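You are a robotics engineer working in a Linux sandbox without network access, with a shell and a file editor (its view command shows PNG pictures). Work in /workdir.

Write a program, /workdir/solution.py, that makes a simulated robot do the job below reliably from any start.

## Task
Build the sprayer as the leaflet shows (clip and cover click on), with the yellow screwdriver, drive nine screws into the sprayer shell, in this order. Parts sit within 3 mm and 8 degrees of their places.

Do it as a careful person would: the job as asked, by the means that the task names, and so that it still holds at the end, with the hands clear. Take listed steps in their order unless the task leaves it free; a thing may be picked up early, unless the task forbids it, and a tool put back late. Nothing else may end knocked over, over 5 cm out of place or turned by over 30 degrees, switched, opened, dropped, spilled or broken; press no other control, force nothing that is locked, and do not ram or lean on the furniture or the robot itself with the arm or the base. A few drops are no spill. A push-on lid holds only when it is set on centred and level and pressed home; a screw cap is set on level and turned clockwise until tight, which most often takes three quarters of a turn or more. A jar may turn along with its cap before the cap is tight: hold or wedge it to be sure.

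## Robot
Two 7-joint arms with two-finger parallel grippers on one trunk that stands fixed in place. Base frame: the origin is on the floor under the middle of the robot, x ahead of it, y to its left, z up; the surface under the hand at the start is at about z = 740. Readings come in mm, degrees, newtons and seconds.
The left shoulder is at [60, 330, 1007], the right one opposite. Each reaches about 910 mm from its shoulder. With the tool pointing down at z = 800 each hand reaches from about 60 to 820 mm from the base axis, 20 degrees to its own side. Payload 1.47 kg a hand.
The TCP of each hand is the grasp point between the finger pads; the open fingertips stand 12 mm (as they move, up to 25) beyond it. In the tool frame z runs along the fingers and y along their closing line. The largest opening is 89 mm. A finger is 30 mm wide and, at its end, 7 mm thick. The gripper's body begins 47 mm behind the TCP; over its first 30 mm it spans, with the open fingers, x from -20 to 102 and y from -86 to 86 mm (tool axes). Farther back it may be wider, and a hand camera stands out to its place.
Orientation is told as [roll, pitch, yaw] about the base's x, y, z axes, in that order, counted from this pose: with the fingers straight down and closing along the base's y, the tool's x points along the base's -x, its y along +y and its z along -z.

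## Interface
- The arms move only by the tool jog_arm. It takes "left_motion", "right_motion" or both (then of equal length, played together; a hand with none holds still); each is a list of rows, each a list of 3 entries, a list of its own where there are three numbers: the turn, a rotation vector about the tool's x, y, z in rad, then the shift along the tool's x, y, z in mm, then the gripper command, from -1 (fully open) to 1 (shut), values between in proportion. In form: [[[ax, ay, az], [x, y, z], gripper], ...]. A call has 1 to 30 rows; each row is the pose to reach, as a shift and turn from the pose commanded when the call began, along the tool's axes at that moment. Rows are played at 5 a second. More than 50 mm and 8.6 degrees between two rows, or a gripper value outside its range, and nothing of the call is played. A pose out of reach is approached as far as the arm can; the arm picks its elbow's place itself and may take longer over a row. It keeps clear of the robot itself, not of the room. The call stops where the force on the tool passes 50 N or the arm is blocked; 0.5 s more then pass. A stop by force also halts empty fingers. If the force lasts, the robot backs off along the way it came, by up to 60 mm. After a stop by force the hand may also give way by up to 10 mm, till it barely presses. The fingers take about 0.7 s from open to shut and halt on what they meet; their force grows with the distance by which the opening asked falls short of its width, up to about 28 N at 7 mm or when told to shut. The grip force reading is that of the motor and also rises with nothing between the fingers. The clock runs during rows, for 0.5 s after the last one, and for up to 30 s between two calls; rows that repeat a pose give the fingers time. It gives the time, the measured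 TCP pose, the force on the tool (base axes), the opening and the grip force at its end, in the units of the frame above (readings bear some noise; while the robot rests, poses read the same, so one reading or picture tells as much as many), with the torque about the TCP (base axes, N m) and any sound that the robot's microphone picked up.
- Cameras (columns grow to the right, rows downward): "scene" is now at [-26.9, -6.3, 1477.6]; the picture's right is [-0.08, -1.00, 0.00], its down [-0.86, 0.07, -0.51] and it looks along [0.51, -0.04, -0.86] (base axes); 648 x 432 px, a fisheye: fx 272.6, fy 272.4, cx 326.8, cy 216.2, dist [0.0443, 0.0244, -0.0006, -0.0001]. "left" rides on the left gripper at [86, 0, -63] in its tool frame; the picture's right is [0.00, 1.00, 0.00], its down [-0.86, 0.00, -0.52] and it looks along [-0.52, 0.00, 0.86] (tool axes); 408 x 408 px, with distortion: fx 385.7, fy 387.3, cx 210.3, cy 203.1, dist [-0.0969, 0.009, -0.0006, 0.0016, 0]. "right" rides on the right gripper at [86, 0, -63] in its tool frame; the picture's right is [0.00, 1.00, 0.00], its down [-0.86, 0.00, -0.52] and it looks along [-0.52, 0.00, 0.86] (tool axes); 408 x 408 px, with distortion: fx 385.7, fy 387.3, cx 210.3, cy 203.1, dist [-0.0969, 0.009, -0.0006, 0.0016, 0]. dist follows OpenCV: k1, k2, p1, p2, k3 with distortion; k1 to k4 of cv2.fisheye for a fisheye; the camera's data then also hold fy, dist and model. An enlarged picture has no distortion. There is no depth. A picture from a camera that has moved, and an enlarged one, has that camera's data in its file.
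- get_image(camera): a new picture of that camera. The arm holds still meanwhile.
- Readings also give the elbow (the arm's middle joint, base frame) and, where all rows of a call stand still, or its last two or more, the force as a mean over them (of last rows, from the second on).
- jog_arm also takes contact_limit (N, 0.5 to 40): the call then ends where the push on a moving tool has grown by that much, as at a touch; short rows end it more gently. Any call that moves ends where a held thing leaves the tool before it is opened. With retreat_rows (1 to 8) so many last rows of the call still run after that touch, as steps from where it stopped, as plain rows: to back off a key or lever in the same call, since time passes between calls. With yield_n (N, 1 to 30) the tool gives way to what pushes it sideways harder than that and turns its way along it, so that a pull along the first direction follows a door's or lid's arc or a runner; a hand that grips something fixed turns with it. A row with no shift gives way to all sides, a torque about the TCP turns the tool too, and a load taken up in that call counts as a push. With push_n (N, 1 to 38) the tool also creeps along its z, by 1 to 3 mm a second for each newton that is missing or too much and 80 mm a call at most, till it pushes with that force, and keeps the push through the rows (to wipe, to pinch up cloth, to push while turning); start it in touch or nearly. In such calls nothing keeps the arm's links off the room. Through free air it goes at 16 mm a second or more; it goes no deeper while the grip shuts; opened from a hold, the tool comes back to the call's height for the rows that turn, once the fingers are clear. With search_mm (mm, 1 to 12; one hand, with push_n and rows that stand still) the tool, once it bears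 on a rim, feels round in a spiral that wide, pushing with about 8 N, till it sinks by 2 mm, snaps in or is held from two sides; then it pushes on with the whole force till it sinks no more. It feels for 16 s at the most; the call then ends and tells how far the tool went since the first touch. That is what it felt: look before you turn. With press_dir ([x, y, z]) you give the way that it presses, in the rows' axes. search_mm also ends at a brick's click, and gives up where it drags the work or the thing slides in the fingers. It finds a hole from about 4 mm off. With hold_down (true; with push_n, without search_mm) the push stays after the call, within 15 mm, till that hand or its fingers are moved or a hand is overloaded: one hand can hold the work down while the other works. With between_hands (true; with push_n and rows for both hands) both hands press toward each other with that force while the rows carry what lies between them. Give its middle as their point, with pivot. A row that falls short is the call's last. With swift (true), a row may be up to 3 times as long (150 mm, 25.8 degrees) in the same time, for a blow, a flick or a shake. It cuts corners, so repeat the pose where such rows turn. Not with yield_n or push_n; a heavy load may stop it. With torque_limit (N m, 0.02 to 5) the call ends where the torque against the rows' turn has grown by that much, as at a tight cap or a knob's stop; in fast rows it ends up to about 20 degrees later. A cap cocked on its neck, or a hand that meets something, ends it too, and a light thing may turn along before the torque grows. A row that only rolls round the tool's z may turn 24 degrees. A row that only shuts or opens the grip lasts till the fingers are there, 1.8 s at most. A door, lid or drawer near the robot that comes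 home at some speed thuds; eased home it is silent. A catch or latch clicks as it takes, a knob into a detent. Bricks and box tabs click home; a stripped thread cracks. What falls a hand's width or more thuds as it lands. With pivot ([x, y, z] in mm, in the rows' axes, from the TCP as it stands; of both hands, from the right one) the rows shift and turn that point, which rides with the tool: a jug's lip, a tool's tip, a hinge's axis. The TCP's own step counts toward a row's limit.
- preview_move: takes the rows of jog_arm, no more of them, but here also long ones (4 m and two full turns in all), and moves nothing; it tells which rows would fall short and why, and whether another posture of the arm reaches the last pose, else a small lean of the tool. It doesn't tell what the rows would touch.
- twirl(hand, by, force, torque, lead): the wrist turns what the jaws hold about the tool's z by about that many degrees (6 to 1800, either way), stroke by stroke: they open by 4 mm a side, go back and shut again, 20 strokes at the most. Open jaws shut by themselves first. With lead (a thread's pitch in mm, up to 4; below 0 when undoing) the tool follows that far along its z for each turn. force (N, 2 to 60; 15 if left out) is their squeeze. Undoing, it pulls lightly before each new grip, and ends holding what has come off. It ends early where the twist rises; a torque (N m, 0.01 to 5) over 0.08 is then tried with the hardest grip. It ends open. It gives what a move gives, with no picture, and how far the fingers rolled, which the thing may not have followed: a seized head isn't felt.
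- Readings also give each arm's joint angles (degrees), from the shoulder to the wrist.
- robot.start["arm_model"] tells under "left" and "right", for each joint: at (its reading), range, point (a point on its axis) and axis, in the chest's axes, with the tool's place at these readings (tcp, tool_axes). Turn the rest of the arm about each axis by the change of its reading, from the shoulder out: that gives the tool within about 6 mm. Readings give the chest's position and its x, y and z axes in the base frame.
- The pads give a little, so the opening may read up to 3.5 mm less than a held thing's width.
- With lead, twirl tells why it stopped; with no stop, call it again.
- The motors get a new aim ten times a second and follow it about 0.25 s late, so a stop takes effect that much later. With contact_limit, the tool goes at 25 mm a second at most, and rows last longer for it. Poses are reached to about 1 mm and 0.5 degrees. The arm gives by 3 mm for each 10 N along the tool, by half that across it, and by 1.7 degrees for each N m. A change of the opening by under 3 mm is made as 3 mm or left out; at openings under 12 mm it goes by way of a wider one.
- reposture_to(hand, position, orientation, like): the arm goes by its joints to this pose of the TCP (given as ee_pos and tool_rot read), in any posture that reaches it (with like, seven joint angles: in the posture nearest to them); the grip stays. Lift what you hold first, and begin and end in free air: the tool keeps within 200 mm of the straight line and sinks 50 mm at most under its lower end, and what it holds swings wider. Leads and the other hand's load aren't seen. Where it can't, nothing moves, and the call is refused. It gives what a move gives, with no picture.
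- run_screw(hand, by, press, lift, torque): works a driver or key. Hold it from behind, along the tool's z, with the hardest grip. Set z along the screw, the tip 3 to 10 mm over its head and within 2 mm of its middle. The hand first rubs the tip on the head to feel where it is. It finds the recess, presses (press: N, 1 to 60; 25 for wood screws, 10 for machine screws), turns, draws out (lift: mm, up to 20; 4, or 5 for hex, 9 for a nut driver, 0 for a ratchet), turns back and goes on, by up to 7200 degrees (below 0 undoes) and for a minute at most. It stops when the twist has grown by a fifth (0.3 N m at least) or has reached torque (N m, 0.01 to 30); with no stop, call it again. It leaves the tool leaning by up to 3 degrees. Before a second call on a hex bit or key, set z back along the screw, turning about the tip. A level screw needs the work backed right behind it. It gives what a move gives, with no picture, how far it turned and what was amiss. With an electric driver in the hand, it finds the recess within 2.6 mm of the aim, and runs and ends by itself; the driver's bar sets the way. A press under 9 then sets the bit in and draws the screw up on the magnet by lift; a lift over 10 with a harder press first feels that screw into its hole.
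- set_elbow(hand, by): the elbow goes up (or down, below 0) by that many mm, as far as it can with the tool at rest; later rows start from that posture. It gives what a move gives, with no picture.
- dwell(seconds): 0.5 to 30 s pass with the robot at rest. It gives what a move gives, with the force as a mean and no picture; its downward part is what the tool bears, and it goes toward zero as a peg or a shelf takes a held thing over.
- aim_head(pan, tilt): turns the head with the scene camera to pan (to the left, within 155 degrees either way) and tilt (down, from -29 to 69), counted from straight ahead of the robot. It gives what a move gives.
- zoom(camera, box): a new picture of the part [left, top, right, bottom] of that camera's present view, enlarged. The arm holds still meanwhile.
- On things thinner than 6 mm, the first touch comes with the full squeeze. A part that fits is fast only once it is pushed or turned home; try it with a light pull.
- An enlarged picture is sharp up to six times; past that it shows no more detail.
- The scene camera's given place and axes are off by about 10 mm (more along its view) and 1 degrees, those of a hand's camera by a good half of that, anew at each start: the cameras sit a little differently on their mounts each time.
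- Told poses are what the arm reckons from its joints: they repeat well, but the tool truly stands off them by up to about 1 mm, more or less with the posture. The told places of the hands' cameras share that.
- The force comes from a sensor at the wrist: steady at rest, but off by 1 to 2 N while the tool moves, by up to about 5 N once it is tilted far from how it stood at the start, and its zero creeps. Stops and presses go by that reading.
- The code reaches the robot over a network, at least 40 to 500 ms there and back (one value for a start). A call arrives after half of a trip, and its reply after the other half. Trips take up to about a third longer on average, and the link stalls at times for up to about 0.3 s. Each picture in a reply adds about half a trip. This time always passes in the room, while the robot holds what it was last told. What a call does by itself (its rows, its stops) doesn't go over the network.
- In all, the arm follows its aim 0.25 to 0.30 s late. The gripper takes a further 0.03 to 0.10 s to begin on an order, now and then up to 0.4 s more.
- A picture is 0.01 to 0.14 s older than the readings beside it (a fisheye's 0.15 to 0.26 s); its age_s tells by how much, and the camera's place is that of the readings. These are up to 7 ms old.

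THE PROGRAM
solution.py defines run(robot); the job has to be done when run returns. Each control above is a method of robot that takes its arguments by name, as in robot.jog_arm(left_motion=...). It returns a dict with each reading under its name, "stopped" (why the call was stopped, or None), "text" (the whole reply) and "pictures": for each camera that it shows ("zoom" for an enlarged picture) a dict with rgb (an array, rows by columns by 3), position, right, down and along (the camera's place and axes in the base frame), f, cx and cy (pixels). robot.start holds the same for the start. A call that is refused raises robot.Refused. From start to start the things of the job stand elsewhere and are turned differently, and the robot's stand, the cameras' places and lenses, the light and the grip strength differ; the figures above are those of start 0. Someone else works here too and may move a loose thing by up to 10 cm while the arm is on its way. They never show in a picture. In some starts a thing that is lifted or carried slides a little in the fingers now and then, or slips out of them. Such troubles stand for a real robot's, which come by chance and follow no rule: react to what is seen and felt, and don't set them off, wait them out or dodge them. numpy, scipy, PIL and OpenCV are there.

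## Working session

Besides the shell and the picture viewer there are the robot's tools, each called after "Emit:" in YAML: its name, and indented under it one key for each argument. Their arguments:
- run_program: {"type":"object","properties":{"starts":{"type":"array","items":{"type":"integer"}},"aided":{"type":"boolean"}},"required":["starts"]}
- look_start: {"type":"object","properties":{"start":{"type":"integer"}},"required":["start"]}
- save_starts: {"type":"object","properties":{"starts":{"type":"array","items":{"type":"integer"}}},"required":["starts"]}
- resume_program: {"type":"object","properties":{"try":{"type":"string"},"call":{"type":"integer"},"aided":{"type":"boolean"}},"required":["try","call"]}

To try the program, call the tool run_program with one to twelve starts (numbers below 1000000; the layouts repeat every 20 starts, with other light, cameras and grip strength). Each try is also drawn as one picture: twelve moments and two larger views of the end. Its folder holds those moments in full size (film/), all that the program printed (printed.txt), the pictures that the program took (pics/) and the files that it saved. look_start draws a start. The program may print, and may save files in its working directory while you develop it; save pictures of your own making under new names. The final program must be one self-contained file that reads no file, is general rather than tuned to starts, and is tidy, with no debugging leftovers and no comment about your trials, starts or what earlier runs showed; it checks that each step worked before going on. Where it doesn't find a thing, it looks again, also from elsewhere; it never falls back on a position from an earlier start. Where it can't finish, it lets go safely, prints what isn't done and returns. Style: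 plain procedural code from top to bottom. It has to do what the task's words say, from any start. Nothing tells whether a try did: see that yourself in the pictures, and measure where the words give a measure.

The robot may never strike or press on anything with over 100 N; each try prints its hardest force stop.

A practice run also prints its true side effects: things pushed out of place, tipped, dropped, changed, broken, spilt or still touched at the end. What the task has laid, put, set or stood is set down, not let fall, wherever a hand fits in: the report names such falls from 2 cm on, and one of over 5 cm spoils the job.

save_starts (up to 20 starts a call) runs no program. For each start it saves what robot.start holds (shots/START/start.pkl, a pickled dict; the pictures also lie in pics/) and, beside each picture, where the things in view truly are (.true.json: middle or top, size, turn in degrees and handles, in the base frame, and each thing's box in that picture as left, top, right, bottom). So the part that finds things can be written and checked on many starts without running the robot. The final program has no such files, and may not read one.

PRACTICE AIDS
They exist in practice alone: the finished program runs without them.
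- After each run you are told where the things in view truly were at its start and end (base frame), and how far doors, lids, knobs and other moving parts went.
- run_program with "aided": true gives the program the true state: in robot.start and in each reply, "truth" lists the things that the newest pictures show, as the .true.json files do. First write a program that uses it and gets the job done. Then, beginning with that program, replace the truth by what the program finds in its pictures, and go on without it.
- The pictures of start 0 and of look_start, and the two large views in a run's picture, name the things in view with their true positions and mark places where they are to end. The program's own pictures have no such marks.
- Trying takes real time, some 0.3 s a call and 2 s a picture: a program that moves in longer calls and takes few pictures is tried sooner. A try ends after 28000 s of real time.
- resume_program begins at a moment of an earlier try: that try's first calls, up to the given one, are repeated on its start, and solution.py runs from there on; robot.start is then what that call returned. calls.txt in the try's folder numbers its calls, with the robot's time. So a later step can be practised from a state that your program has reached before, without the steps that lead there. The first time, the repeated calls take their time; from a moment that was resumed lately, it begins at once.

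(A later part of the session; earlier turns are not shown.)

```bash
cd /workdir; cat runs/021_start0/out.txt | cut -c1-200 | grep -v "^    home" | head -230
```

```text
reposture left [108.2, 27.1, -71.6, 108.9, 32.3, 34.0, -6.7] [48.24, 10.28, -4.44, 110.16, -12.93, 30.03, 23.63] [521.16, -95.07, 1003.76]
   -> [49.1, 10.4, -5.4, 110.0, -12.4, 30.1, 23.0] (np.float64(0.6346247851268876), np.float64(0.18027754793212433))
found cover 6.91
found driver 1.62 [701.15, -346.38, 755.28]
found holder 1.45 [653.22, -289.59, 774.45]
found cell 1.72 [489.17, 250.39, 756.79]
found clip 1.82 [373.36, 223.87, 745.77]
found switch 1.79 [400.5, -24.5, 750.31]
found head 1.0 [948.07, -505.07, 753.99]
found head 0.99 [949.48, -269.59, 754.01]
found head 1.62 [516.91, 356.55, 753.05]
CHECKPOINT motor 90 69.5
===== motor 69.5 12.48
reposture left [51.2, 32.4, -49.0, 94.8, 26.6, 65.0, -104.9] [12.02, 23.54, 0.0, 95.66, 0.0, 60.78, -87.95] [625.39, 209.64, 908.35]
   -> [11.4, 23.5, 0.7, 95.8, -0.2, 60.7, -88.0] (np.float64(0.37256393975191215), np.float64(0.16040280426632372))
inspect motor left 1.52 [628.09, 225.82, 760.38] [-95.9, 0.31, 0.12] moved [0.55, 0.38] ground [0.39, 0.33]
 plan motor left True 1.82 30.5 0.0 hold [0.0, -2.52, 28.84] [0.0, 0.09, -1.0] tool z [0.09, -0.01, -1.0] goal [612.83, -23.02, 778.65]
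  hover 1.6 [-0.01, -0.27, 0.0] 0.05
   lower 5 False off [-0.36, -0.44, 0.25] F [0.0, 0.2, 0.2]
  width 30.9 30.5 27.4 [0.0, 0.1, 0.5]
   glance motor moved 0.69 share 0.89 None [-0.84, -0.0, 1.68] w 30.9
   glance motor moved 0.87 share 0.93 0.89 [0.54, -0.17, -1.2] w 30.9
   lower 7 False off [0.72, -0.21, 1.74] F [-0.1, 0.2, 2.6]
   placed motor -1.26 [0.72, -0.3, -1.26]
 seated motor left 1.84 [0.41, 0.99, -0.97] [-0.1, -0.74, 0.36]
CHECKPOINT head 114 111.7
===== head 111.7 14.46
inspect head left 1.75 [516.79, 356.69, 753.24] [29.25, -0.48, -0.13] moved [0.26, 1.16] ground [0.24, 0.49]
 plan head left True 1.2 26 0.0 hold [-0.0, 0.0, 22.24] [0.0, 0.0, -1.0] tool z [0.0, 0.0, -1.0] goal [612.83, -58.42, 778.65]
  hover 1.77 [0.01, -0.34, -0.0] 0.21
   lower 5 False off [0.21, -0.07, -0.06] F [0.0, 0.0, -0.1]
  width 25.8 26 27.6 [-0.2, -0.2, 0.1]
   glance head moved 0.18 share 1.0 None [0.48, 0.03, -0.48] w 25.8
   glance head moved 0.96 share 0.95 1.0 [-0.11, 0.75, 0.01] w 25.8
   watch cost 7.37
reposture right [131.2, -51.1, -112.8, 84.4, -10.4, 71.8, 91.5] [-12.68, 31.21, 10.97, 83.39, 30.19, 76.77, 67.25] [645.38, -244.44, 944.88]
   -> [-12.3, 31.1, 10.4, 83.5, 30.6, 76.8, 67.2] (np.float64(0.6766884320495833), np.float64(0.19076981443564553))
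reposture right [-45.2, -40.5, 57.7, 149.3, 80.1, 47.6, 99.3] [19.82, -20.86, 0.54, 154.1, 43.82, 16.87, 121.47] [469.18, -179.4, 944.96]
   -> [18.0, -20.8, 2.3, 154.0, 44.7, 17.4, 120.8] (np.float64(0.9835930045663844), np.float64(0.1783781417603935))
   watch head 0.9 [0.55, 0.5, -0.57] [-0.19, 0.11, 0.01] [0.89, 0.4, 0.89, 0.89, 0.89, 0.9, 0.59, 0.54]
   lower 7 False off [0.15, 0.12, 2.42] F [-0.7, 0.3, 2.6]
   placed head -0.58 [0.11, 0.04, -0.58]
 seated head left 1.94 [-0.03, -0.19, -0.81] [-0.35, -0.52, -0.02]
CHECKPOINT clip 148 178.6
===== clip 178.6 20.23
inspect clip right 1.89 [372.42, 223.98, 746.39] [-37.89, -89.04, -11.18] moved [1.14, 3.49] ground [0.39, 0.96]
 plan clip right False 6.4 31.6 0.0 hold [20.88, 0.0, 0.0] [-1.0, 0.0, -0.0] tool z [0.0, -0.0, -1.0] goal [376.0, 30.0, 746.0]
  hover 1.89 [0.38, -0.09, 0.0] 0.1
   lower 5 False off [-0.21, -0.17, -0.09] F [0.5, 0.1, -0.2]
  width 31.6 31.6 28.1 [0.3, -0.2, -0.2]
   glance clip moved 1.04 share 0.99 None [-0.17, -0.11, -0.95] w 31.6
   glance clip moved 0.54 share 0.96 0.99 [0.14, -0.47, -0.13] w 31.6
   lower 3 True off [-0.54, -0.22, 2.6] F [0.0, -0.3, 0.4]
   placed clip -0.4 [-0.52, -0.19, -0.4]
inspect clip left 1.92 [375.29, 29.87, 745.86] [167.31, -89.53, 162.54] moved [0.73, 0.49] ground [0.14, 0.47]
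 plan clip right True 5.18 31.6 0.0 hold [17.64, 0.0, 23.64] [-0.42, 0.0, -0.91] tool z [0.78, -0.46, -0.42] goal [612.83, -23.02, 784.15]
  hover 1.83 [0.08, -0.25, 0.0] 0.15
   lower 5 False off [0.39, -0.12, -0.25] F [0.5, -0.7, 1.0]
  width 31.6 31.6 27.8 [0.8, -0.1, 1.6]
   glance clip moved 0.48 share 0.96 None [0.81, 0.22, -0.45] w 31.6
   glance clip moved 0.81 share 0.9 0.96 [0.19, -0.35, -0.76] w 31.6
   lower 7 True off [0.56, -0.17, 3.76] F [-0.5, -0.2, 0.7]
   placed clip 0.76 [0.58, -0.09, 0.82]
 seated clip right 1.9 [0.2, 0.77, 1.9] [0.12, -0.22, 0.03]
via (420, 260, 980)
reposture left [72.1, -34.7, -51.3, 133.6, -27.9, 72.4, -54.6] [11.02, -20.35, 0.0, 135.12, 0.0, 65.24, -168.99] [420.0, 260.0, 980.0]
   -> [12.3, -20.6, -1.1, 135.3, -0.6, 65.1, -168.4] (np.float64(0.44673829379279156), np.float64(0.22360677504513013))
   lower 4 True off [-0.02, -0.41, 6.24] F [-0.2, 0.0, 0.3]
   touch 1.24
      > None HEARD snap
   lower 30 False off [1.08, -1.21, 19.34] F [-12.2, 7.9, 28.3]
   pressed -0.66
 seated clip right 1.9 [0.28, -0.49, 0.21] [0.49, 1.33, 1.13]
CHECKPOINT filter 206 294.0
===== filter 294.0 33.88
inspect filter left 1.87 [561.42, 232.86, 758.09] [-95.82, 0.05, 0.14] moved [0.14, 0.19] ground [0.2, 0.14]
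 plan filter left True 2.92 30 0.0 hold [0.0, -1.91, 28.08] [0.0, 0.17, -0.98] tool z [0.17, -0.02, -0.98] goal [612.84, -138.42, 778.65]
  hover 1.91 [-0.02, -0.03, 0.0] 0.02
   lower 5 False off [0.4, 0.15, 0.42] F [-0.2, 0.3, 0.2]
  width 29.9 30 28.0 [-0.1, 0.2, 0.1]
   glance filter moved 0.47 share 0.98 None [-0.3, 0.05, 0.87] w 29.9
   glance filter moved 0.27 share 1.0 0.98 [0.45, -0.08, -0.29] w 29.9
   lower 7 False off [0.4, 0.09, 2.24] F [-1.3, 0.9, 3.2]
   placed filter -0.76 [0.4, 0.09, -0.76]
 seated filter left 1.84 [-0.21, 1.11, -0.54] [-0.36, -0.44, -0.31]
CHECKPOINT green 229 328.6
===== green 328.6 35.89
inspect green left 1.64 [614.14, 91.01, 763.17] [-95.95, 0.01, 0.39] moved [0.36, 0.45] ground [0.18, 0.39]
 plan green right True 1.23 1.6 0.0 hold [5.3, 0.0, 26.15] [-0.09, 0.0, -1.0] tool z [0.01, 0.09, -1.0] goal [612.83, -97.32, 777.35]
  hover 1.45 [0.45, -0.07, -0.0] 0.08
   lower 5 False off [-0.06, 0.25, -0.65] F [0.3, -0.2, -0.2]
  width 1.7 1.6 23.6 [0.5, -0.1, -0.2]
   glance green moved 0.97 share 0.66 None [-0.21, -0.45, -0.55] w 1.7
   glance green moved 0.76 share 0.9 0.66 [0.29, 0.22, 0.51] w 1.7
   lower 7 False off [0.65, -0.12, 2.54] F [-0.6, -1.3, 4.5]
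   placed green -0.46 [0.74, -0.12, -0.46]
 seated green right 1.51 [0.14, 0.62, 0.07] [-0.11, 0.16, 0.29]
CHECKPOINT jet 253 366.1
===== jet 366.1 37.97
inspect jet left 1.82 [555.23, 173.15, 755.26] [-95.88, -0.12, 0.65] moved [0.32, 0.7] ground [0.27, 0.66]
 plan jet left True 4.46 14 0.0 hold [-3.5, 0.0, 25.91] [0.57, 0.0, -0.82] tool z [-0.06, -0.57, -0.82] goal [612.84, -172.42, 778.65]
  hover 1.93 [-0.04, 0.57, -0.0] 0.2
   lower 5 False off [-0.65, -0.62, -0.42] F [-0.2, 0.5, -0.3]
  width 13.9 14 27.6 [-0.1, 0.6, 0.1]
   glance jet moved 0.4 share 0.95 None [-0.07, 0.33, 0.05] w 13.9
   glance jet moved 0.26 share 0.86 0.95 [-0.49, 0.13, 0.53] w 13.9
   lower 7 False off [-0.12, -0.22, 1.84] F [-0.8, 0.6, 2.1]
   placed jet -1.16 [-0.15, -0.31, -1.15]
 seated jet left 1.93 [0.64, -0.17, -0.84] [0.96, -0.69, -0.07]
CHECKPOINT lamp 276 403.8
===== lamp 403.8 39.64
inspect lamp left 1.82 [547.29, 93.56, 760.78] [-95.94, 0.15, -0.04] moved [0.23, 0.22] ground [0.21, 0.16]
 plan lamp right True 1.25 1.6 0.0 hold [0.0, 0.0, 30.51] [0.0, -0.0, -1.0] tool z [-0.0, 0.0, -1.0] goal [612.84, -189.92, 781.15]
  hover 1.47 [-0.45, 0.37, 0.0] 0.22
   lower 5 False off [0.24, -0.01, -0.41] F [0.6, -0.2, -0.1]
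  width 1.7 1.6 23.8 [0.4, -0.2, 0.0]
   glance lamp moved 0.54 share 0.82 None [-0.35, 0.2, 0.05] w 1.7
reposture right [-105.4, -53.3, 124.3, 73.2, 43.4, 75.1, 25.2] [40.99, 39.55, 0.03, 75.73, 0.07, 64.77, 46.7] [547.08, 93.97, 876.44]
  refused
   glance lamp moved 0.17 share 0.89 0.82 [-0.03, -0.12, -0.06] w 1.7
   lower 7 True off [-0.06, 0.44, 2.34] F [0.4, -0.3, 0.5]
   placed lamp -0.66 [-0.01, 0.44, -0.66]
reposture right [-117.0, -40.5, 117.2, 96.7, 38.7, 67.5, -10.2] [14.19, 23.35, 0.01, 98.85, 0.04, 57.95, 14.09] [613.38, -189.73, 891.27]
   -> [13.9, 23.3, 0.3, 98.8, -0.2, 58.0, 14.3] (np.float64(0.4160285127650874), np.float64(0.14703066581815086))
 seated lamp right 1.72 [0.32, 0.34, -0.16] [-0.07, -0.12, 0.13]
CHECKPOINT black 301 442.2
===== black 442.2 42.03
reposture left [87.0, -2.6, -58.3, 137.2, -19.9, 46.1, -77.1] [33.22, -1.54, -4.59, 137.47, -17.2, 45.26, -79.07] [439.91, 163.36, 864.4]
   -> [38.2, -1.7, -9.6, 137.7, -17.3, 45.1, -79.1] (np.float64(0.33525960641353747), np.float64(0.19537779038281639))
inspect black left 1.86 [459.63, 196.96, 762.22] [-96.2, 0.21, 0.38] moved [0.38, 0.62] ground [0.23, 0.43]
 plan black right True 3.12 16 0.0 hold [0.0, 12.0, 30.3] [0.0, -0.0, -1.0] tool z [-0.0, 0.0, -1.0] goal [487.03, -24.32, 777.05]
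  hover 1.94 [-0.14, -0.16, -0.0] 0.02
   lower 5 False off [0.66, 0.11, 0.3] F [0.4, -0.3, -0.3]
  width 16.0 16 27.5 [0.4, -0.4, 0.2]
   glance black moved 0.53 share 0.93 None [-0.36, 0.4, 0.01] w 16.0
   glance black moved 1.27 share 0.95 0.93 [-0.38, 0.95, 0.81] w 16.0
   watch cost 4.07
   watch black 0.89 [-0.31, 0.49, 0.28] [-0.96, -0.39, -0.21] [0.89, 0.89, 0.7, 0.61, 0.89, 0.62, 0.4, 0.55]
   lower 7 True off [-0.15, -0.46, 2.45] F [0.7, -0.3, 0.5]
   placed black -0.55 [-0.09, -0.37, -0.57]
 seated black right 1.81 [0.37, 0.07, -0.02] [-0.41, -0.95, -0.26]
CHECKPOINT red 335 507.6
===== red 507.6 45.5
reposture right [1.7, 40.8, 53.6, 89.7, -38.4, 79.2, -16.6] [43.43, 28.29, -2.58, 92.28, -6.76, 69.04, -35.99] [494.59, 14.6, 878.61]
   -> [42.1, 28.2, -1.0, 92.0, -7.4, 69.2, -35.8] (np.float64(1.2284112244381344), np.float64(0.20771164589588975))
inspect red left 1.87 [508.83, 191.99, 762.17] [-95.97, 0.26, 0.02] moved [0.27, 0.33] ground [0.18, 0.27]
 plan red left True 2.81 16 0.0 hold [0.0, -6.0, 30.3] [0.0, -0.0, -1.0] tool z [-0.0, 0.0, -1.0] goal [558.73, -24.32, 777.05]
  hover 1.87 [0.24, -0.5, -0.0] 0.04
   lower 5 False off [0.01, -0.23, -0.1] F [-0.3, 0.4, 0.2]
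  width 16.0 16 27.8 [0.0, 0.4, 0.0]
   glance red moved 0.54 share 0.94 None [-0.37, 0.35, 0.48] w 16.0
   glance red moved 0.32 share 1.0 0.94 [0.0, -0.11, -0.22] w 16.0
   lower 7 False off [0.04, -0.7, 2.64] F [-1.0, 0.7, 3.8]
   placed red -0.36 [0.09, -0.74, -0.35]
 seated red left 1.68 [0.66, -0.41, -0.26] [0.01, -0.43, -0.31]
CHECKPOINT cell 359 543.4
===== cell 543.4 48.0
reposture left [53.9, -1.3, -52.9, 138.1, 16.4, 41.6, 88.8] [-3.72, -0.75, 4.82, 137.99, 17.91, 41.86, 87.8] [481.19, 289.03, 859.72]
   -> [33.8, -0.9, -32.8, 137.9, 17.1, 41.9, 88.3] (np.float64(0.42826567941984545), np.float64(0.0749999999999953))
inspect cell left 1.86 [488.58, 250.02, 756.62] [-95.87, 0.35, -0.03] moved [0.58, 0.37] ground [0.37, 0.35]
 plan cell left True 2.25 18 0.0 hold [0.0, 0.0, 23.37] [0.0, -0.0, -1.0] tool z [-0.0, 0.0, -1.0] goal [522.83, -24.32, 780.45]
  hover 1.9 [-0.02, 0.05, -0.0] 0.08
   lower 5 False off [0.05, -0.19, -0.07] F [0.0, 0.1, -0.2]
  width 18.0 18 28.5 [-0.2, 0.0, 0.0]
   glance cell moved 0.4 share 0.97 None [-0.34, -0.08, -0.05] w 18.0
   glance cell moved 0.45 share 0.88 0.97 [0.29, 0.22, -0.02] w 18.0
   lower 7 False off [0.2, -0.2, 1.94] F [-0.5, 0.3, 2.5]
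   placed cell -1.06 [0.2, -0.28, -1.06]
 seated cell left 1.87 [0.02, 0.29, -0.44] [-0.13, 0.36, -0.13]
CHECKPOINT switch 382 571.5
===== switch 571.5 49.93
inspect switch right 1.93 [400.0, -25.0, 750.31] [57.89, 0.01, -0.34] moved [0.7, 0.42] ground [0.19, 0.34]
 plan switch left True 1.1 6.4 0.0 hold [-0.0, 0.0, 23.85] [0.0, 0.0, -1.0] tool z [0.0, 0.0, -1.0] goal [574.23, -62.32, 780.45]
  hover 1.8 [0.35, 0.11, -0.0] 0.14
   lower 5 False off [-0.64, 0.36, -0.26] F [0.1, 0.2, -0.3]
  width 6.5 6.4 27.6 [0.0, 0.3, -0.2]
   glance switch moved 0.37 share 0.98 None [-0.41, 0.21, 0.11] w 6.5
   glance switch moved 0.76 share 0.83 0.98 [-0.54, 0.6, 0.52] w 6.5
   lower 7 False off [0.38, -0.55, 2.15] F [-0.2, -0.1, 3.6]
   placed switch -0.85 [0.34, -0.55, -0.85]
 seated switch left 1.81 [-0.17, -0.12, 0.04] [-0.02, -0.07, -2.29]
CHECKPOINT cover 407 615.7
===== cover 615.7 53.55
reposture left [-4.3, 43.4, 60.7, 95.0, -53.5, 62.4, -107.4] [45.14, 26.5, -3.85, 98.39, -8.66, 46.5, -132.68] [535.17, -62.67, 883.15]
   -> [43.4, 26.3, -1.8, 98.5, -9.7, 46.6, -132.2] (np.float64(0.5348285483911546), np.float64(0.16007809354694302))
inspect cover right 2 [446.8, -425.81, 753.44] [-128.35, 0.03, -0.23] moved [0.39, 0.23] ground [0.06, 0.23]
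 plan cover right True 0.59 15 0.0 hold [-9.5, -18.41, 14.7] [0.0, -0.09, -1.0] tool z [-0.07, 0.05, -1.0] goal [552.83, -99.52, 791.15]
  hover 1.6 [0.45, -0.27, 0.0] 0.08
   lower 5 False off [-0.25, 0.22, 0.09] F [0.4, -0.4, -0.7]
  width 15.0 15 27.6 [0.1, -0.3, -0.6]
reposture right [35.0, -3.8, -47.5, 139.3, -0.8, 47.8, 26.5] [-13.31, -2.58, 0.78, 139.42, 2.99, 47.7, 23.72] [438.76, -407.17, 853.29]
   -> [-10.6, -2.6, -2.0, 139.2, 2.8, 48.0, 23.7] (np.float64(0.7309375593961324), np.float64(0.05025403156565968))
   watch cost 0.46
   watch cover 0.73 [-1.21, 0.7, 0.77] [0.01, -0.15, 0.18] [0.73, 0.73, 0.73, 0.64, 0.64, 0.73, 0.64, 0.73]
   lower 7 True off [-0.43, 0.2, 9.73] F [0.3, -0.4, -1.1]
   placed cover 6.73 [-0.35, 0.08, 6.91]
   watch cost 0.45
   watch cover 0.64 [-0.31, 0.69, -0.97] [-0.87, 0.12, -0.07] [0.64, 0.64, 0.55, 0.64, 0.64, 0.64, 0.55, 0.64]
   lower 7 True off [0.19, -0.52, 4.33] F [0.0, -0.7, 0.8]
   placed cover 1.33 [0.21, -0.54, 1.36]
 seated cover right 2 [-0.49, 0.83, 1.29] [0.03, 0.12, -0.1]
   lower 4 True off [0.55, -0.06, 5.94] F [0.6, -0.3, 0.7]
   touch 0.94
      > stopped in row 20 (right hand): the force on the tool changed by as much as was asked; the commanded pose now lies on the row's line, as far along as  HEARD snap
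   lower 30 True off [0.75, -0.16, 20.04] F [-0.9, -0.6, 2.7]
   pressed 0.04
 seated cover right 2 [-0.25, 0.64, 0.52] [-0.08, 0.1, 0.1]
CHECKPOINT screws 463 725.3
inspect driver right 1.52 [699.77, -345.64, 757.64] [15.59, -0.4, 4.06] moved [2.84, 4.07] ground [0.0, 0.0]
 plan driver right 0.81 290 [-22.73, 0.0, 15.49] [0.17, 0.0, -0.98]
  hover 1.81 [0.36, -0.09, 0.0] 0.07
   lower 5 False off [0.04, -0.17, -0.96] F [0.2, -0.8, -0.3]
  width 34.3 34 28.1 [-0.1, 1.6, 0.9]
   watch cost 4.54
   cover by watcher 5 [0.53, -0.39, -0.58]
   watch driver 0.76 [0.8, 0.18, -1.18] [0.25, -1.09, -0.77] [0.76, 0.52, 0.76, 0.76, 0.67, 0.61, 0.67, 0.59]
   glance driver moved 5.76 share 0.93 None [-0.04, 0.74, -0.98] w 34.3
   lower 4 True off [0.1, -0.11, 6.68] F [-0.6, -0.7, -1.8]
  well 7 0 depth 7.32
  pushed [0.5, -0.01, -7.72] [-1.0, -2.8, 10.2]
short 6.05 0.28 0 3
   glance driver moved 0.21 share 0.94 0.93 [0.04, 0.02, 0.13] w 34.3
   lower 4 True off [0.9, 0.49, 6.58] F [-0.7, -0.7, -0.8]
  well 8 0 depth 7.42
  pushed [1.3, 0.29, -7.62] [-1.7, -2.5, 9.3]
   glance driver moved 0.68 share 0.87 0.94 [-0.32, -0.13, -0.12] w 34.3
   lower 4 True off [0.2, -0.31, 6.78] F [-0.9, -0.5, -0.9]
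  well 6 0 depth 7.22
  pushed [0.8, -0.41, -7.32] [-2.0, -2.3, 8.7]
short 6.6 0.1 0 3
```

```bash
cd /workdir && cat runs/021_start2/out.txt | cut -c1-220 | grep -v "^    home" | sed -n '/===== clip/,$p' | head -90; echo ......; cat runs/021_start3/out.txt | grep -n "TROUBLE\|FAILED\|DONE\|contrast\|  well\|watch driver\|watch cover\|placed cover"
```

```text
===== clip 190.2 19.55
inspect clip left 1.81 [686.27, 45.9, 745.79] [76.76, -88.36, -17.28] moved [1.18, 1.72] ground [0.21, 1.64]
TROUBLE there is no way to grasp the clip 197.9
inspect clip left 1.6 [686.54, 46.0, 745.8] [70.04, -88.11, -9.26] moved [0.35, 2.3] ground [0.2, 1.89]
TROUBLE there is no way to grasp the clip 231.5
inspect clip left 1.85 [686.48, 45.49, 746.36] [74.35, -88.59, -15.01] moved [0.63, 2.02] ground [0.36, 1.41]
TROUBLE there is no way to grasp the clip 265.9
via (420, 260, 980)
reposture left [70.9, -33.7, -50.4, 133.1, -26.7, 72.4, -55.4] [18.79, -25.88, -2.14, 141.65, -12.91, 58.23, -116.96] [420.0, 260.0, 980.0]
   -> [18.8, -25.8, -1.9, 141.4, -13.0, 58.5, -116.9] (np.float64(0.6602700956395098), np.float64(0.2272649737250137))
inspect clip left 1.78 [686.45, 45.54, 746.69] [75.93, -88.27, -16.51] moved [0.69, 1.73] ground [0.69, 1.73]
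TROUBLE there is no way to grasp the clip 304.1
inspect clip left 1.86 [686.12, 45.64, 745.66] [78.82, -88.63, -19.48] moved [0.49, 1.37] ground [0.34, 1.37]
TROUBLE there is no way to grasp the clip 340.1
reposture left [64.4, 46.8, -54.8, 81.5, 37.1, 56.8, 6.6] [28.89, 33.46, -2.9, 83.5, -6.61, 49.81, 30.28] [674.23, 44.92, 915.04]
   -> [28.8, 33.5, -2.7, 83.1, -6.9, 50.2, 30.5] (np.float64(0.6069459339090937), np.float64(0.12780797930353688))
inspect clip left 1.71 [686.17, 45.51, 745.79] [88.84, -88.22, -29.34] moved [0.25, 1.79] ground [0.21, 1.78]
TROUBLE there is no way to grasp the clip 380.2
via (420, 260, 980)
reposture left [62.5, -29.5, -44.3, 133.9, -21.4, 69.7, -60.0] [18.79, -25.88, -2.14, 141.65, -12.91, 58.23, -116.96] [420.0, 260.0, 980.0]
   -> [18.8, -25.8, -1.9, 141.4, -13.0, 58.5, -116.9] (np.float64(0.6987049373132374), np.float64(0.22726497372501425))
inspect clip left 1.66 [686.13, 45.88, 745.72] [81.91, -88.09, -22.4] moved [0.47, 1.91] ground [0.28, 1.91]
TROUBLE there is no way to grasp the clip 419.0
inspect clip left 1.89 [686.5, 46.07, 745.09] [89.79, -89.11, -30.53] moved [1.0, 0.92] ground [0.91, 0.89]
TROUBLE there is no way to grasp the clip 455.1
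reposture left [63.8, 46.1, -53.8, 81.7, 36.0, 56.4, 7.1] [28.9, 33.35, -2.9, 83.61, -6.63, 49.83, 30.3] [673.76, 45.07, 915.44]
   -> [29.0, 33.4, -3.0, 83.2, -6.5, 50.1, 30.1] (np.float64(0.39484626761038244), np.float64(0.1502910687173507))
FAILED there is no way to grasp the clip Traceback (most recent call last):
  File "solution.py", line 1928, in run
    persist(fit_part, name)
    ~~~~~~~^^^^^^^^^^^^^^^^
  File "solution.py", line 1797, in persist
    raise last or Trouble("it did not come out right")
  File "solution.py", line 1791, in persist
    if step(*arguments):
       ~~~~^^^^^^^^^^^^
  File "solution.py", line 1803, in fit_part
    carry = plan(name)
  File "solution.py", line 1389, in plan
    raise Trouble(f"there is no way to grasp the {name}")
<run_path>.Trouble: there is no way to grasp the clip

......
199:   watch cover 0.55 [-0.03, 0.66, 0.45] [0.04, 0.12, 0.23] [0.55, 0.55, 0.55, 0.45, 0.55, 0.45, 0.55, 0.45]
202:   placed cover 9.75 [1.51, -0.3, 10.25]
204:   watch cover 0.55 [-0.19, 0.17, 0.14] [-0.97, 0.94, 0.26] [0.55, 0.55, 0.55, 0.55, 0.55, 0.45, 0.55, 0.45]
207:   placed cover 8.85 [1.08, 0.46, 9.19]
209:   watch cover 0.64 [-0.1, 0.49, -0.29] [-1.12, 1.54, 0.32] [0.64, 0.64, 0.64, 0.55, 0.55, 0.55, 0.55, 0.55]
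212:   placed cover 1.32 [0.35, -0.22, 1.39]
230:   watch driver 0.78 [0.29, -0.39, -0.64] [-0.34, -0.27, -0.5] [0.78, 0.56, 0.78, 0.78, 0.77, 0.58, 0.62, 0.43]
234:  well 7 0 depth 7.05
239:  well 8 0 depth 6.95
244:  well 6 0 depth 6.85
249:  well 5 0 depth 7.05
254:  well 1 0 depth 6.95
259:  well 0 0 depth 6.75
265:  well 2 0 depth 6.85
271:  well 3 0 depth 6.85
278:  well 4 0 depth 6.65
282:   watch driver 0.65 [-0.04, 0.43, 0.34] [-0.15, 0.54, 0.65] [0.64, 0.64, 0.64, 0.64, 0.64, 0.64, 0.56, 0.65]
286:  screw contrast 0.5578789
287:  screw contrast 0.49338692
288:  screw contrast 0.5200606
289:  screw contrast 0.555409
290:  screw contrast 0.38779098
291:  screw contrast 0.52796113
292:  screw contrast 0.502036
293:  screw contrast 0.4690559
294:  screw contrast 0.4133867
295:DONE 835.5 60.96
```

```bash
cd /workdir && for s in 4 5 6; do echo "## $s"; grep -n "TROUBLE\|FAILED\|DONE\|recover" runs/021_start$s/out.txt | cut -c1-200; done;  cat runs/021_start4/out.txt | cut -c1-200 | grep -v "^    home" | sed -n '/CHECKPOINT screws/,$p' | head -120
```

```text
## 4
211:TROUBLE the right hand was stopped as it rose 731.1
212:  recover: the cell has slipped out of the fingers
275:TROUBLE the left hand was stopped on its way: stopped in row 3 (left hand): the held thing left the tool; the commanded pose is now the measured one 961.1
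276:  recover: the driver has slipped out of the fingers
285:TROUBLE the right hand was stopped on its way: stopped in row 14 (right hand): the held thing left the tool; the commanded pose is now the measured one 995.0
287:  recover: the driver has slipped out of the fingers
288:TROUBLE the driver was not found 1000.5
289:TROUBLE the driver was not found 1004.8
290:TROUBLE the driver was not found 1004.8
291:TROUBLE the driver was not found 1004.8
292:TROUBLE the driver was not found 1004.8
293:TROUBLE the driver was not found 1004.8
294:FAILED the driver was not found Traceback (most recent call last):
## 5
142:TROUBLE the right hand was stopped as it rose 533.9
143:  recover: the lamp has slipped out of the fingers
221:TROUBLE the left hand was stopped on its way: stopped in row 16 (left hand): the held thing left the tool; the commanded pose is now the measured one 785.0
222:  recover: the switch has slipped out of the fingers
## 6
216:TROUBLE the right hand was stopped as it rose 774.5
217:  recover: the cover has slipped out of the fingers
240:TROUBLE the cover does not go down into its place 885.8
CHECKPOINT screws 559 937.2
inspect driver right 1.5 [368.53, -207.44, 763.08] [-8.66, -3.75, -0.6] moved [6.03, 1.02] ground [0.0, 0.0]
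 plan driver left 0.82 80 [-24.96, 0.0, 10.63] [0.42, 0.0, -0.91]
  hover 1.83 [1.88, -0.35, 0.0] 0.09
   lower 5 False off [0.03, 0.31, -0.81] F [0.0, -0.3, -0.1]
  width 33.5 34 28.2 [0.0, -0.2, 0.2]
      > stopped in row 3 (left hand): the held thing left the tool; the commanded pose is now the measured one HEARD None
TROUBLE the left hand was stopped on its way: stopped in row 3 (left hand): the held thing left the tool; the commanded pose is now the measured one 961.1
  recover: the driver has slipped out of the fingers
found driver 1.82 [371.32, -206.77, 761.39]
inspect driver right 1.62 [369.94, -205.91, 763.19] [-9.38, -3.83, 1.43] moved [2.43, 1.45] ground [0.0, 0.0]
 plan driver right 0.84 110 [-18.98, 0.0, 11.68] [-0.09, 0.0, -1.0]
  hover 1.8 [0.13, -0.44, -0.0] 0.04
   lower 5 False off [-0.49, 0.09, -0.1] F [0.6, -0.7, -0.1]
  width 34.3 34 27.7 [-0.3, -1.4, 0.6]
      > stopped in row 14 (right hand): the held thing left the tool; the commanded pose is now the measured one HEARD thud
TROUBLE the right hand was stopped on its way: stopped in row 14 (right hand): the held thing left the tool; the commanded pose is now the measured one 995.0
      > None HEARD thud
  recover: the driver has slipped out of the fingers
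TROUBLE the driver was not found 1000.5
TROUBLE the driver was not found 1004.8
TROUBLE the driver was not found 1004.8
TROUBLE the driver was not found 1004.8
TROUBLE the driver was not found 1004.8
TROUBLE the driver was not found 1004.8
FAILED the driver was not found Traceback (most recent call last):
  File "solution.py", line 1932, in run
    persist(drive_screws)
    ~~~~~~~^^^^^^^^^^^^^^
  File "solution.py", line 1797, in persist
    raise last or Trouble("it did not come out right")
  File "solution.py", line 1791, in persist
    if step(*arguments):
       ~~~~^^^^^^^^^^^^
  File "solution.py", line 1881, in drive_screws
    locate("driver")
    ~~~~~~^^^^^^^^^^
  File "solution.py", line 1542, in locate
    raise Trouble(f"the {name} was not found")
<run_path>.Trouble: the driver was not found
```

```bash
cd /workdir && sed -n 200,262p runs/021_start4/out.txt | cut -c1-200; echo; sed -n 132,160p runs/021_start5/out.txt | cut -c1-200; echo; sed -n 212,245p runs/021_start5/out.txt | cut -c1-200; echo;  sed -n 205,245p runs/021_start6/out.txt | cut -c1-200
```

```text
===== cell 701.1 52.88
inspect cell left 1.8 [461.27, 219.95, 757.49] [-104.72, 0.06, -0.03] moved [1.1, 0.08] ground [0.5, 0.07]
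 plan cell right True 2.23 18 0.0 hold [0.0, 0.0, 23.37] [0.0, -0.0, -1.0] tool z [-0.0, 0.0, -1.0] goal [472.82, -124.69, 780.45]
  hover 1.91 [-0.34, -0.39, -0.0] 0.12
    home [-0.84, -0.5, -0.94] 0.24
    home [0.26, 0.5, 1.86] 0.17
    home [0.06, 0.2, -0.24] 0.14
   lower 5 False off [0.04, 0.1, -0.96] F [0.6, -0.9, -0.5]
  width 18.1 18 27.4 [0.6, -0.7, 0.0]
   glance cell moved 1.11 share 0.99 None [-0.19, -0.85, 0.39] w 18.1
      > stopped in row 2 (right hand): the held thing left the tool; the commanded pose is now the measured one HEARD None
TROUBLE the right hand was stopped as it rose 731.1
  recover: the cell has slipped out of the fingers
found cell 1.8 [453.24, 224.11, 754.84]
inspect cell left 1.7 [452.9, 224.31, 756.68] [-102.95, 0.0, -2.43] moved [1.88, 0.85] ground [1.6, 2.43]
 plan cell right True 2.22 18 0.0 hold [0.0, 0.0, 23.37] [0.0, -0.0, -1.0] tool z [-0.0, 0.0, -1.0] goal [472.82, -124.69, 780.45]
  hover 1.72 [-0.23, -0.11, 0.0] 0.33
    home [-0.19, 0.33, -0.86] 0.34
   lower 5 False off [0.19, 0.37, 0.06] F [0.5, -0.6, 0.0]
  width 18.1 18 28.1 [0.6, -1.7, -0.1]
   glance cell moved 2.25 share 0.97 None [-0.23, -0.67, -1.16] w 18.1
   glance cell moved 0.47 share 0.89 0.97 [0.22, 0.27, -0.15] w 18.1
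   watch cost 3.13
   watch cell 0.91 [0.15, -0.85, -2.15] [-0.11, -2.4, -0.25] [0.9, 0.54, 0.61, 0.75, 0.91, 0.72, 0.47, 0.59]
    home [-0.36, -0.14, -0.69] 0.2
   lower 7 True off [0.16, 0.54, 3.39] F [0.6, -0.9, 0.9]
   placed cell 0.39 [0.12, 0.57, 0.39]
 seated cell right 1.81 [-0.64, -0.1, -0.6] [0.09, 0.79, -0.18]
CHECKPOINT switch 483 796.3
===== switch 796.3 57.87
inspect switch right 1.9 [316.37, -150.36, 750.4] [54.28, 0.01, -0.04] moved [0.32, 2.02] ground [0.1, 0.04]
 plan switch left True 1.11 6.4 0.0 hold [-0.0, 0.0, 23.85] [0.0, 0.0, -1.0] tool z [0.0, 0.0, -1.0] goal [524.22, -162.68, 780.45]
  hover 1.74 [0.03, 0.08, -0.0] 0.3
    home [0.37, -0.62, 0.11] 0.25
   lower 5 False off [-0.47, 0.02, -0.81] F [0.1, -0.2, -0.1]
  width 6.5 6.4 27.8 [-0.1, 0.1, 1.7]
   glance switch moved 0.32 share 0.83 None [-0.31, 0.06, -0.06] w 6.5
   glance switch moved 1.13 share 0.83 0.83 [0.18, 0.15, 1.1] w 6.5
   watch cost 10.0
   watch switch 0.97 [0.96, 0.62, 0.28] [0.4, 0.69, 0.35] [0.97, 0.46, 0.97, 0.93, 0.89, 0.97, 0.43, 0.45]
    home [-0.12, -0.19, 0.64] 0.23
   lower 7 True off [-0.08, -0.01, 3.16] F [0.0, -0.4, 0.5]
   placed switch 0.16 [-0.16, -0.0, 0.17]
 seated switch left 1.69 [-0.7, 0.55, 0.24] [0.33, 0.32, -0.2]
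CHECKPOINT cover 516 859.6
===== cover 859.6 62.51
reposture left [11.0, 41.5, 53.0, 88.4, -45.4, 60.7, -124.7] [52.08, 29.12, -2.67, 91.15, -6.12, 49.59, -146.57] [487.8, -149.09, 903.25]
   -> [49.9, 29.1, 0.1, 91.5, -8.0, 49.3, -145.3] (np.float64(0.5006684345443168), np.float64(0.13555084777003482))
inspect cover right 2 [460.19, -554.2, 752.9] [-119.48, -0.14, -0.16] moved [0.67, 0.28] ground [0.6, 0.21]
 plan cover right True 0.54 15 0.0 hold [-9.5, -20.0, 13.77] [0.0, -0.0, -1.0] tool z [-0.0, 0.0, -1.0] goal [502.83, -199.88, 791.15]
  hover 1.6 [0.5, -0.29, -0.0] 0.13
    home [-0.48, 0.99, -0.14] 0.25
   lower 5 False off [0.18, 0.41, 0.44] F [0.6, -1.0, -0.3]
  width 14.9 15 27.7 [0.5, -0.9, -0.4]
   watch cost 0.81
   watch cover 0.55 [-0.03, -0.68, -0.02] [0.19, -0.1, -0.1] [0.45, 0.55, 0.45, 0.45, 0.55, 0.45, 0.55, 0.45]
    home [-0.23, -0.45, 0.05] 0.01
   lower 7 True off [0.33, 0.45, 4.65] F [-0.1, -1.0, 0.9]
   placed cover 1.65 [0.32, 0.38, 1.69]
 seated cover right 2 [-1.05, 0.39, 1.41] [-0.17, -0.07, -0.05]
    home [0.56, -0.44, 0.05] 0.3
   lower 4 True off [0.04, 0.04, 5.85] F [0.5, -0.7, 0.1]
   touch 0.85

CHECKPOINT lamp 297 510.8
===== lamp 510.8 39.48
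inspect lamp left 1.79 [491.49, 107.09, 760.98] [-90.92, -0.24, 0.12] moved [0.22, 0.29] ground [0.01, 0.27]
 plan lamp right True 1.25 1.6 0.0 hold [0.0, 0.0, 30.51] [0.0, -0.0, -1.0] tool z [-0.0, 0.0, -1.0] goal [563.02, -190.43, 781.15]
  hover 1.57 [-0.47, -0.36, 0.0] 0.01
    home [0.3, 0.59, 0.27] 0.14
   lower 5 False off [-0.4, -0.39, -0.77] F [0.1, -0.6, 0.0]
  width 1.5 1.6 24.0 [0.2, -0.7, 0.1]
   glance lamp moved 0.65 share 0.91 None [-0.55, 0.06, -0.26] w 1.5
      > stopped in row 2 (right hand): the held thing left the tool; the commanded pose is now the measured one HEARD None
TROUBLE the right hand was stopped as it rose 533.9
  recover: the lamp has slipped out of the fingers
found lamp 1.42 [494.93, 109.16, 759.06]
found lamp 0.64 [819.75, -749.5, 741.8]
found lamp -0.07 [1078.82, 68.66, 740.62]
inspect lamp left 1.76 [492.94, 108.66, 760.86] [-90.83, -9.53, -0.13] moved [2.73, 0.3] ground [0.0, 0.0]
 plan lamp right True 1.34 1.6 0.0 hold [0.0, 0.0, 30.51] [0.0, -0.0, -1.0] tool z [-0.0, -0.17, -0.99] goal [563.02, -190.43, 781.15]
  hover 1.57 [-0.25, -0.1, 0.0] 0.09
    home [0.42, 0.56, 0.71] 0.44
   lower 5 False off [-0.12, -0.16, -0.21] F [0.3, -0.7, 0.1]
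  width 1.5 1.6 24.0 [0.2, -0.7, 0.3]
   glance lamp moved 0.1 share 0.86 None [-0.08, -0.02, 0.03] w 1.5
   glance lamp moved 0.24 share 0.96 0.86 [-0.02, 0.12, 0.02] w 1.5
    home [-0.5, 0.12, -0.43] 0.39
   lower 7 False off [0.0, 0.08, 2.03] F [-0.8, -1.1, 4.3]
   placed lamp -0.97 [-0.05, 0.19, -0.97]
 seated lamp right 1.25 [-0.04, 0.13, 0.56] [0.17, 0.74, 0.17]
CHECKPOINT black 344 588.3
===== black 588.3 48.4

   -> [20.9, -19.3, -2.6, 134.4, -13.9, 67.4, -75.8] (np.float64(0.4403019246095371), np.float64(0.14142134726243627))
inspect switch left 1.84 [520.2, 346.07, 750.6] [57.12, 0.31, 0.05] moved [0.41, 1.24] ground [0.1, 0.32]
 plan switch left True 1.12 6.4 0.0 hold [-0.0, 0.0, 23.85] [0.0, 0.0, -1.0] tool z [0.0, 0.0, -1.0] goal [524.59, -62.78, 780.45]
  hover 1.9 [0.31, 0.23, 0.0] 0.16
    home [-0.77, 0.55, -0.01] 0.37
   lower 5 False off [-0.03, -0.15, -0.29] F [0.2, -0.6, 0.0]
  width 6.4 6.4 27.1 [0.0, -0.1, -0.2]
   glance switch moved 0.52 share 0.9 None [-0.04, -0.19, 0.42] w 6.4
      > stopped in row 16 (left hand): the held thing left the tool; the commanded pose is now the measured one HEARD None
TROUBLE the left hand was stopped on its way: stopped in row 16 (left hand): the held thing left the tool; the commanded pose is now the measured one 785.0
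  recover: the switch has slipped out of the fingers
found switch 1.73 [522.36, 159.19, 756.53]
inspect switch left 1.52 [521.99, 159.05, 756.64] [153.91, -0.1, -0.13] moved [0.42, 0.67] ground [0.07, 0.16]
 plan switch left True 1.1 6.4 0.0 hold [-0.0, 0.0, 23.85] [0.0, 0.0, -1.0] tool z [-0.0, 0.0, -1.0] goal [524.59, -62.78, 780.45]
  hover 1.69 [0.26, -0.02, -0.0] 0.07
    home [0.06, -0.22, 0.36] 0.38
   lower 5 False off [0.44, -0.08, -0.16] F [0.1, -0.6, 0.0]
  width 6.4 6.4 27.3 [0.4, -0.6, 0.1]
   glance switch moved 0.24 share 0.75 None [-0.39, -0.01, 0.25] w 6.4
   glance switch moved 1.49 share 0.64 0.75 [0.15, -0.77, 1.13] w 6.4
   watch cost 8.54
   watch switch 0.89 [0.79, -1.34, -0.16] [0.32, 0.76, 0.04] [0.88, 0.43, 0.88, 0.88, 0.47, 0.89, 0.44, 0.5]
    home [-0.28, 0.42, -0.08] 0.44
   lower 7 True off [0.08, 0.08, 2.98] F [-0.3, -0.8, 0.6]
   placed switch -0.02 [0.11, 0.02, -0.02]
reposture left [76.4, 38.8, -49.1, 86.9, 31.4, 67.7, 111.6] [39.94, 29.26, 0.15, 87.9, 0.36, 62.03, 129.8] [524.9, -62.53, 903.85]
   -> [40.2, 29.2, 0.0, 88.0, 0.2, 62.0, 129.9] (np.float64(0.40325379789513044), np.float64(0.19560982989007408))
 seated switch left 1.55 [0.46, 0.88, 0.16] [-0.36, -0.34, 0.29]
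CHECKPOINT cover 489 858.4
===== cover 858.4 65.14
inspect cover right 2 [466.73, -397.87, 753.54] [60.72, -0.04, 0.07] moved [0.4, 0.11] ground [0.04, 0.08]
 plan cover right True 0.58 15 0.0 hold [-9.5, -20.0, 13.77] [0.0, -0.0, -1.0] tool z [0.0, -0.0, -1.0] goal [503.14, -99.96, 791.15]
  hover 2 [0.15, -0.36, 0.0] 0.01
    home [-0.13, -0.25, -0.57] 0.14

   placed switch -0.65 [0.36, -0.71, -0.65]
 seated switch right 1.48 [-0.6, -0.17, -0.61] [-0.19, 0.88, -0.47]
CHECKPOINT cover 429 755.9
===== cover 755.9 55.08
inspect cover right 2 [485.18, -539.62, 753.28] [-80.94, -0.01, 0.08] moved [0.42, 0.31] ground [0.22, 0.08]
 plan cover right True 0.51 15 0.0 hold [-9.5, -20.0, 13.77] [0.0, -0.0, -1.0] tool z [-0.0, -0.0, -1.0] goal [552.86, -149.44, 791.15]
  hover 1.6 [-0.14, 0.02, -0.0] 0.02
    home [0.58, 0.18, 0.42] 0.17
   lower 5 False off [-0.48, -0.58, -0.02] F [0.2, 0.5, 0.5]
  width 14.8 15 28.4 [0.1, 0.2, 0.7]
      > stopped in row 2 (right hand): the held thing left the tool; the commanded pose is now the measured one HEARD None
TROUBLE the right hand was stopped as it rose 774.5
  recover: the cover has slipped out of the fingers
found cover 8.89
inspect cover right 2 [483.41, -539.84, 753.27] [-80.93, 0.03, -0.03] moved [0.68, 0.33] ground [0.23, 0.04]
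 plan cover right True 0.52 15 0.0 hold [-9.5, -20.0, 13.77] [0.0, -0.0, -1.0] tool z [-0.0, -0.0, -1.0] goal [552.86, -149.44, 791.15]
  hover 1.6 [0.29, -0.07, -0.0] 0.07
    home [0.35, 0.38, -0.48] 0.14
   lower 5 False off [0.35, 0.12, -0.32] F [0.1, 0.3, 0.3]
  width 14.8 15 28.3 [0.4, 0.0, 0.3]
   watch cost 0.89
   watch cover 0.55 [-0.58, 0.54, 0.28] [-0.03, 0.02, 0.21] [0.45, 0.45, 0.45, 0.45, 0.45, 0.45, 0.55, 0.45]
    home [0.07, 0.46, -0.65] 0.3
   lower 7 True off [0.83, 0.74, 11.85] F [0.5, 0.1, 1.8]
   placed cover 8.85 [0.97, 0.46, 9.24]
   watch cost 0.89
   watch cover 0.55 [-0.63, -0.01, -0.08] [-1.3, 1.14, 0.12] [0.45, 0.55, 0.45, 0.45, 0.55, 0.45, 0.55, 0.45]
    home [-0.43, -0.14, -0.15] 0.38
   lower 7 True off [0.43, 0.74, 11.85] F [-0.2, 0.5, 1.6]
   placed cover 8.85 [0.61, 0.45, 9.31]
   watch cost 0.89
   watch cover 0.64 [-0.74, -0.54, -0.48] [-1.25, 1.6, 0.13] [0.45, 0.64, 0.45, 0.45, 0.45, 0.55, 0.55, 0.55]
    home [-0.61, -0.52, 0.31] 0.25
   lower 7 True off [0.71, -0.08, 12.09] F [0.4, -0.1, 2.8]
   placed cover 9.09 [0.87, -0.35, 9.47]
TROUBLE the cover does not go down into its place 885.8
```

View /workdir/runs/021_start4/film.png

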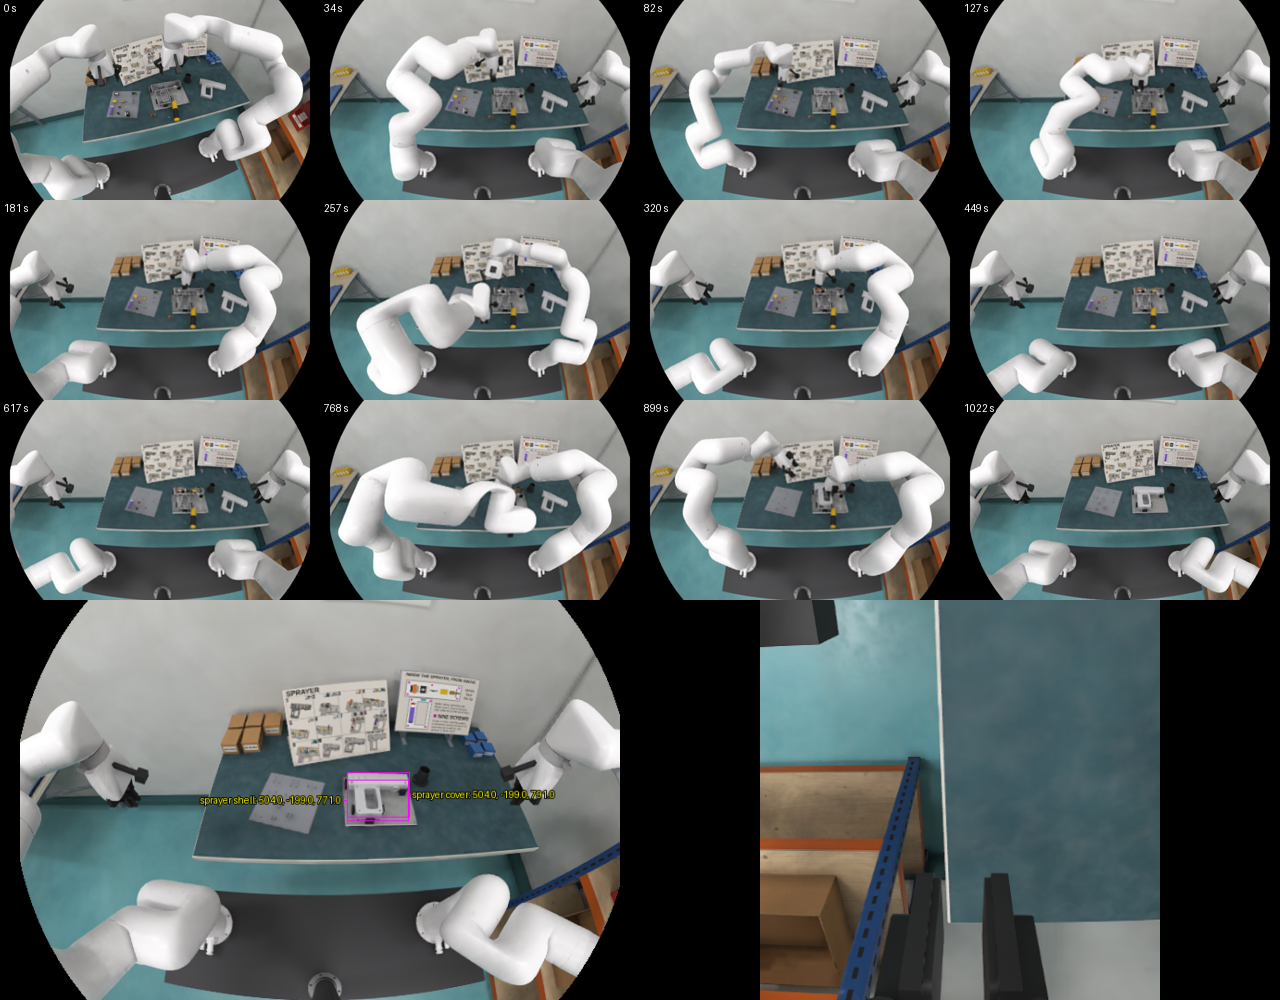

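```bash
cd /workdir && ls runs/021_start4 runs/021_start4/film; grep -n "left the tool" runs/021_start*/calls.txt | cut -c1-250; sed -n 565,610p runs/021_start4/calls.txt | cut -c1-220; cat runs/021_start4/printed.txt | tail -5
```

```text
runs/021_start4:
calls.txt
cp_black.pkl
cp_cell.pkl
cp_clip.pkl
cp_cover.pkl
cp_filter.pkl
cp_green.pkl
cp_head.pkl
cp_jet.pkl
cp_lamp.pkl
cp_motor.pkl
cp_red.pkl
cp_screws.pkl
cp_switch.pkl
film
film.png
log.pkl
out.txt
pics
printed.txt
solution.py

runs/021_start4/film:
00_0s.png
01_34s.png
02_82s.png
03_127s.png
04_181s.png
05_257s.png
06_320s.png
07_449s.png
08_617s.png
09_768s.png
10_899s.png
11_1022s.png
565 950.5 s jog_arm
566 955.1 s jog_arm
567 955.2 s zoom
568 956.4 s jog_arm
569 957.8 s jog_arm
570 958.8 s jog_arm
571 959.9 s jog_arm
572 961.1 s jog_arm
573 962.1 s jog_arm
574 963.1 s jog_arm
575 967.4 s jog_arm
576 968.2 s jog_arm
577 968.3 s zoom
578 968.5 s zoom
579 968.6 s zoom
580 968.8 s zoom
581 968.9 s zoom
582 969.1 s zoom
583 969.3 s zoom
584 969.4 s zoom
585 969.6 s zoom
586 969.7 s zoom
587 973.6 s jog_arm
588 973.7 s zoom
589 977.8 s jog_arm
590 977.9 s zoom
591 981.3 s jog_arm
592 986.0 s jog_arm
593 986.9 s jog_arm
594 987.0 s zoom
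595 988.0 s jog_arm
596 989.6 s jog_arm
597 990.6 s jog_arm
598 991.6 s jog_arm
599 995.0 s jog_arm
600 996.0 s jog_arm
601 997.0 s jog_arm
602 999.6 s jog_arm
603 1000.5 s jog_arm
604 1000.6 s zoom
605 1000.7 s zoom
606 1000.9 s zoom
607 1001.0 s zoom
608 1001.2 s zoom
609 1001.3 s zoom
610 1001.5 s zoom
```

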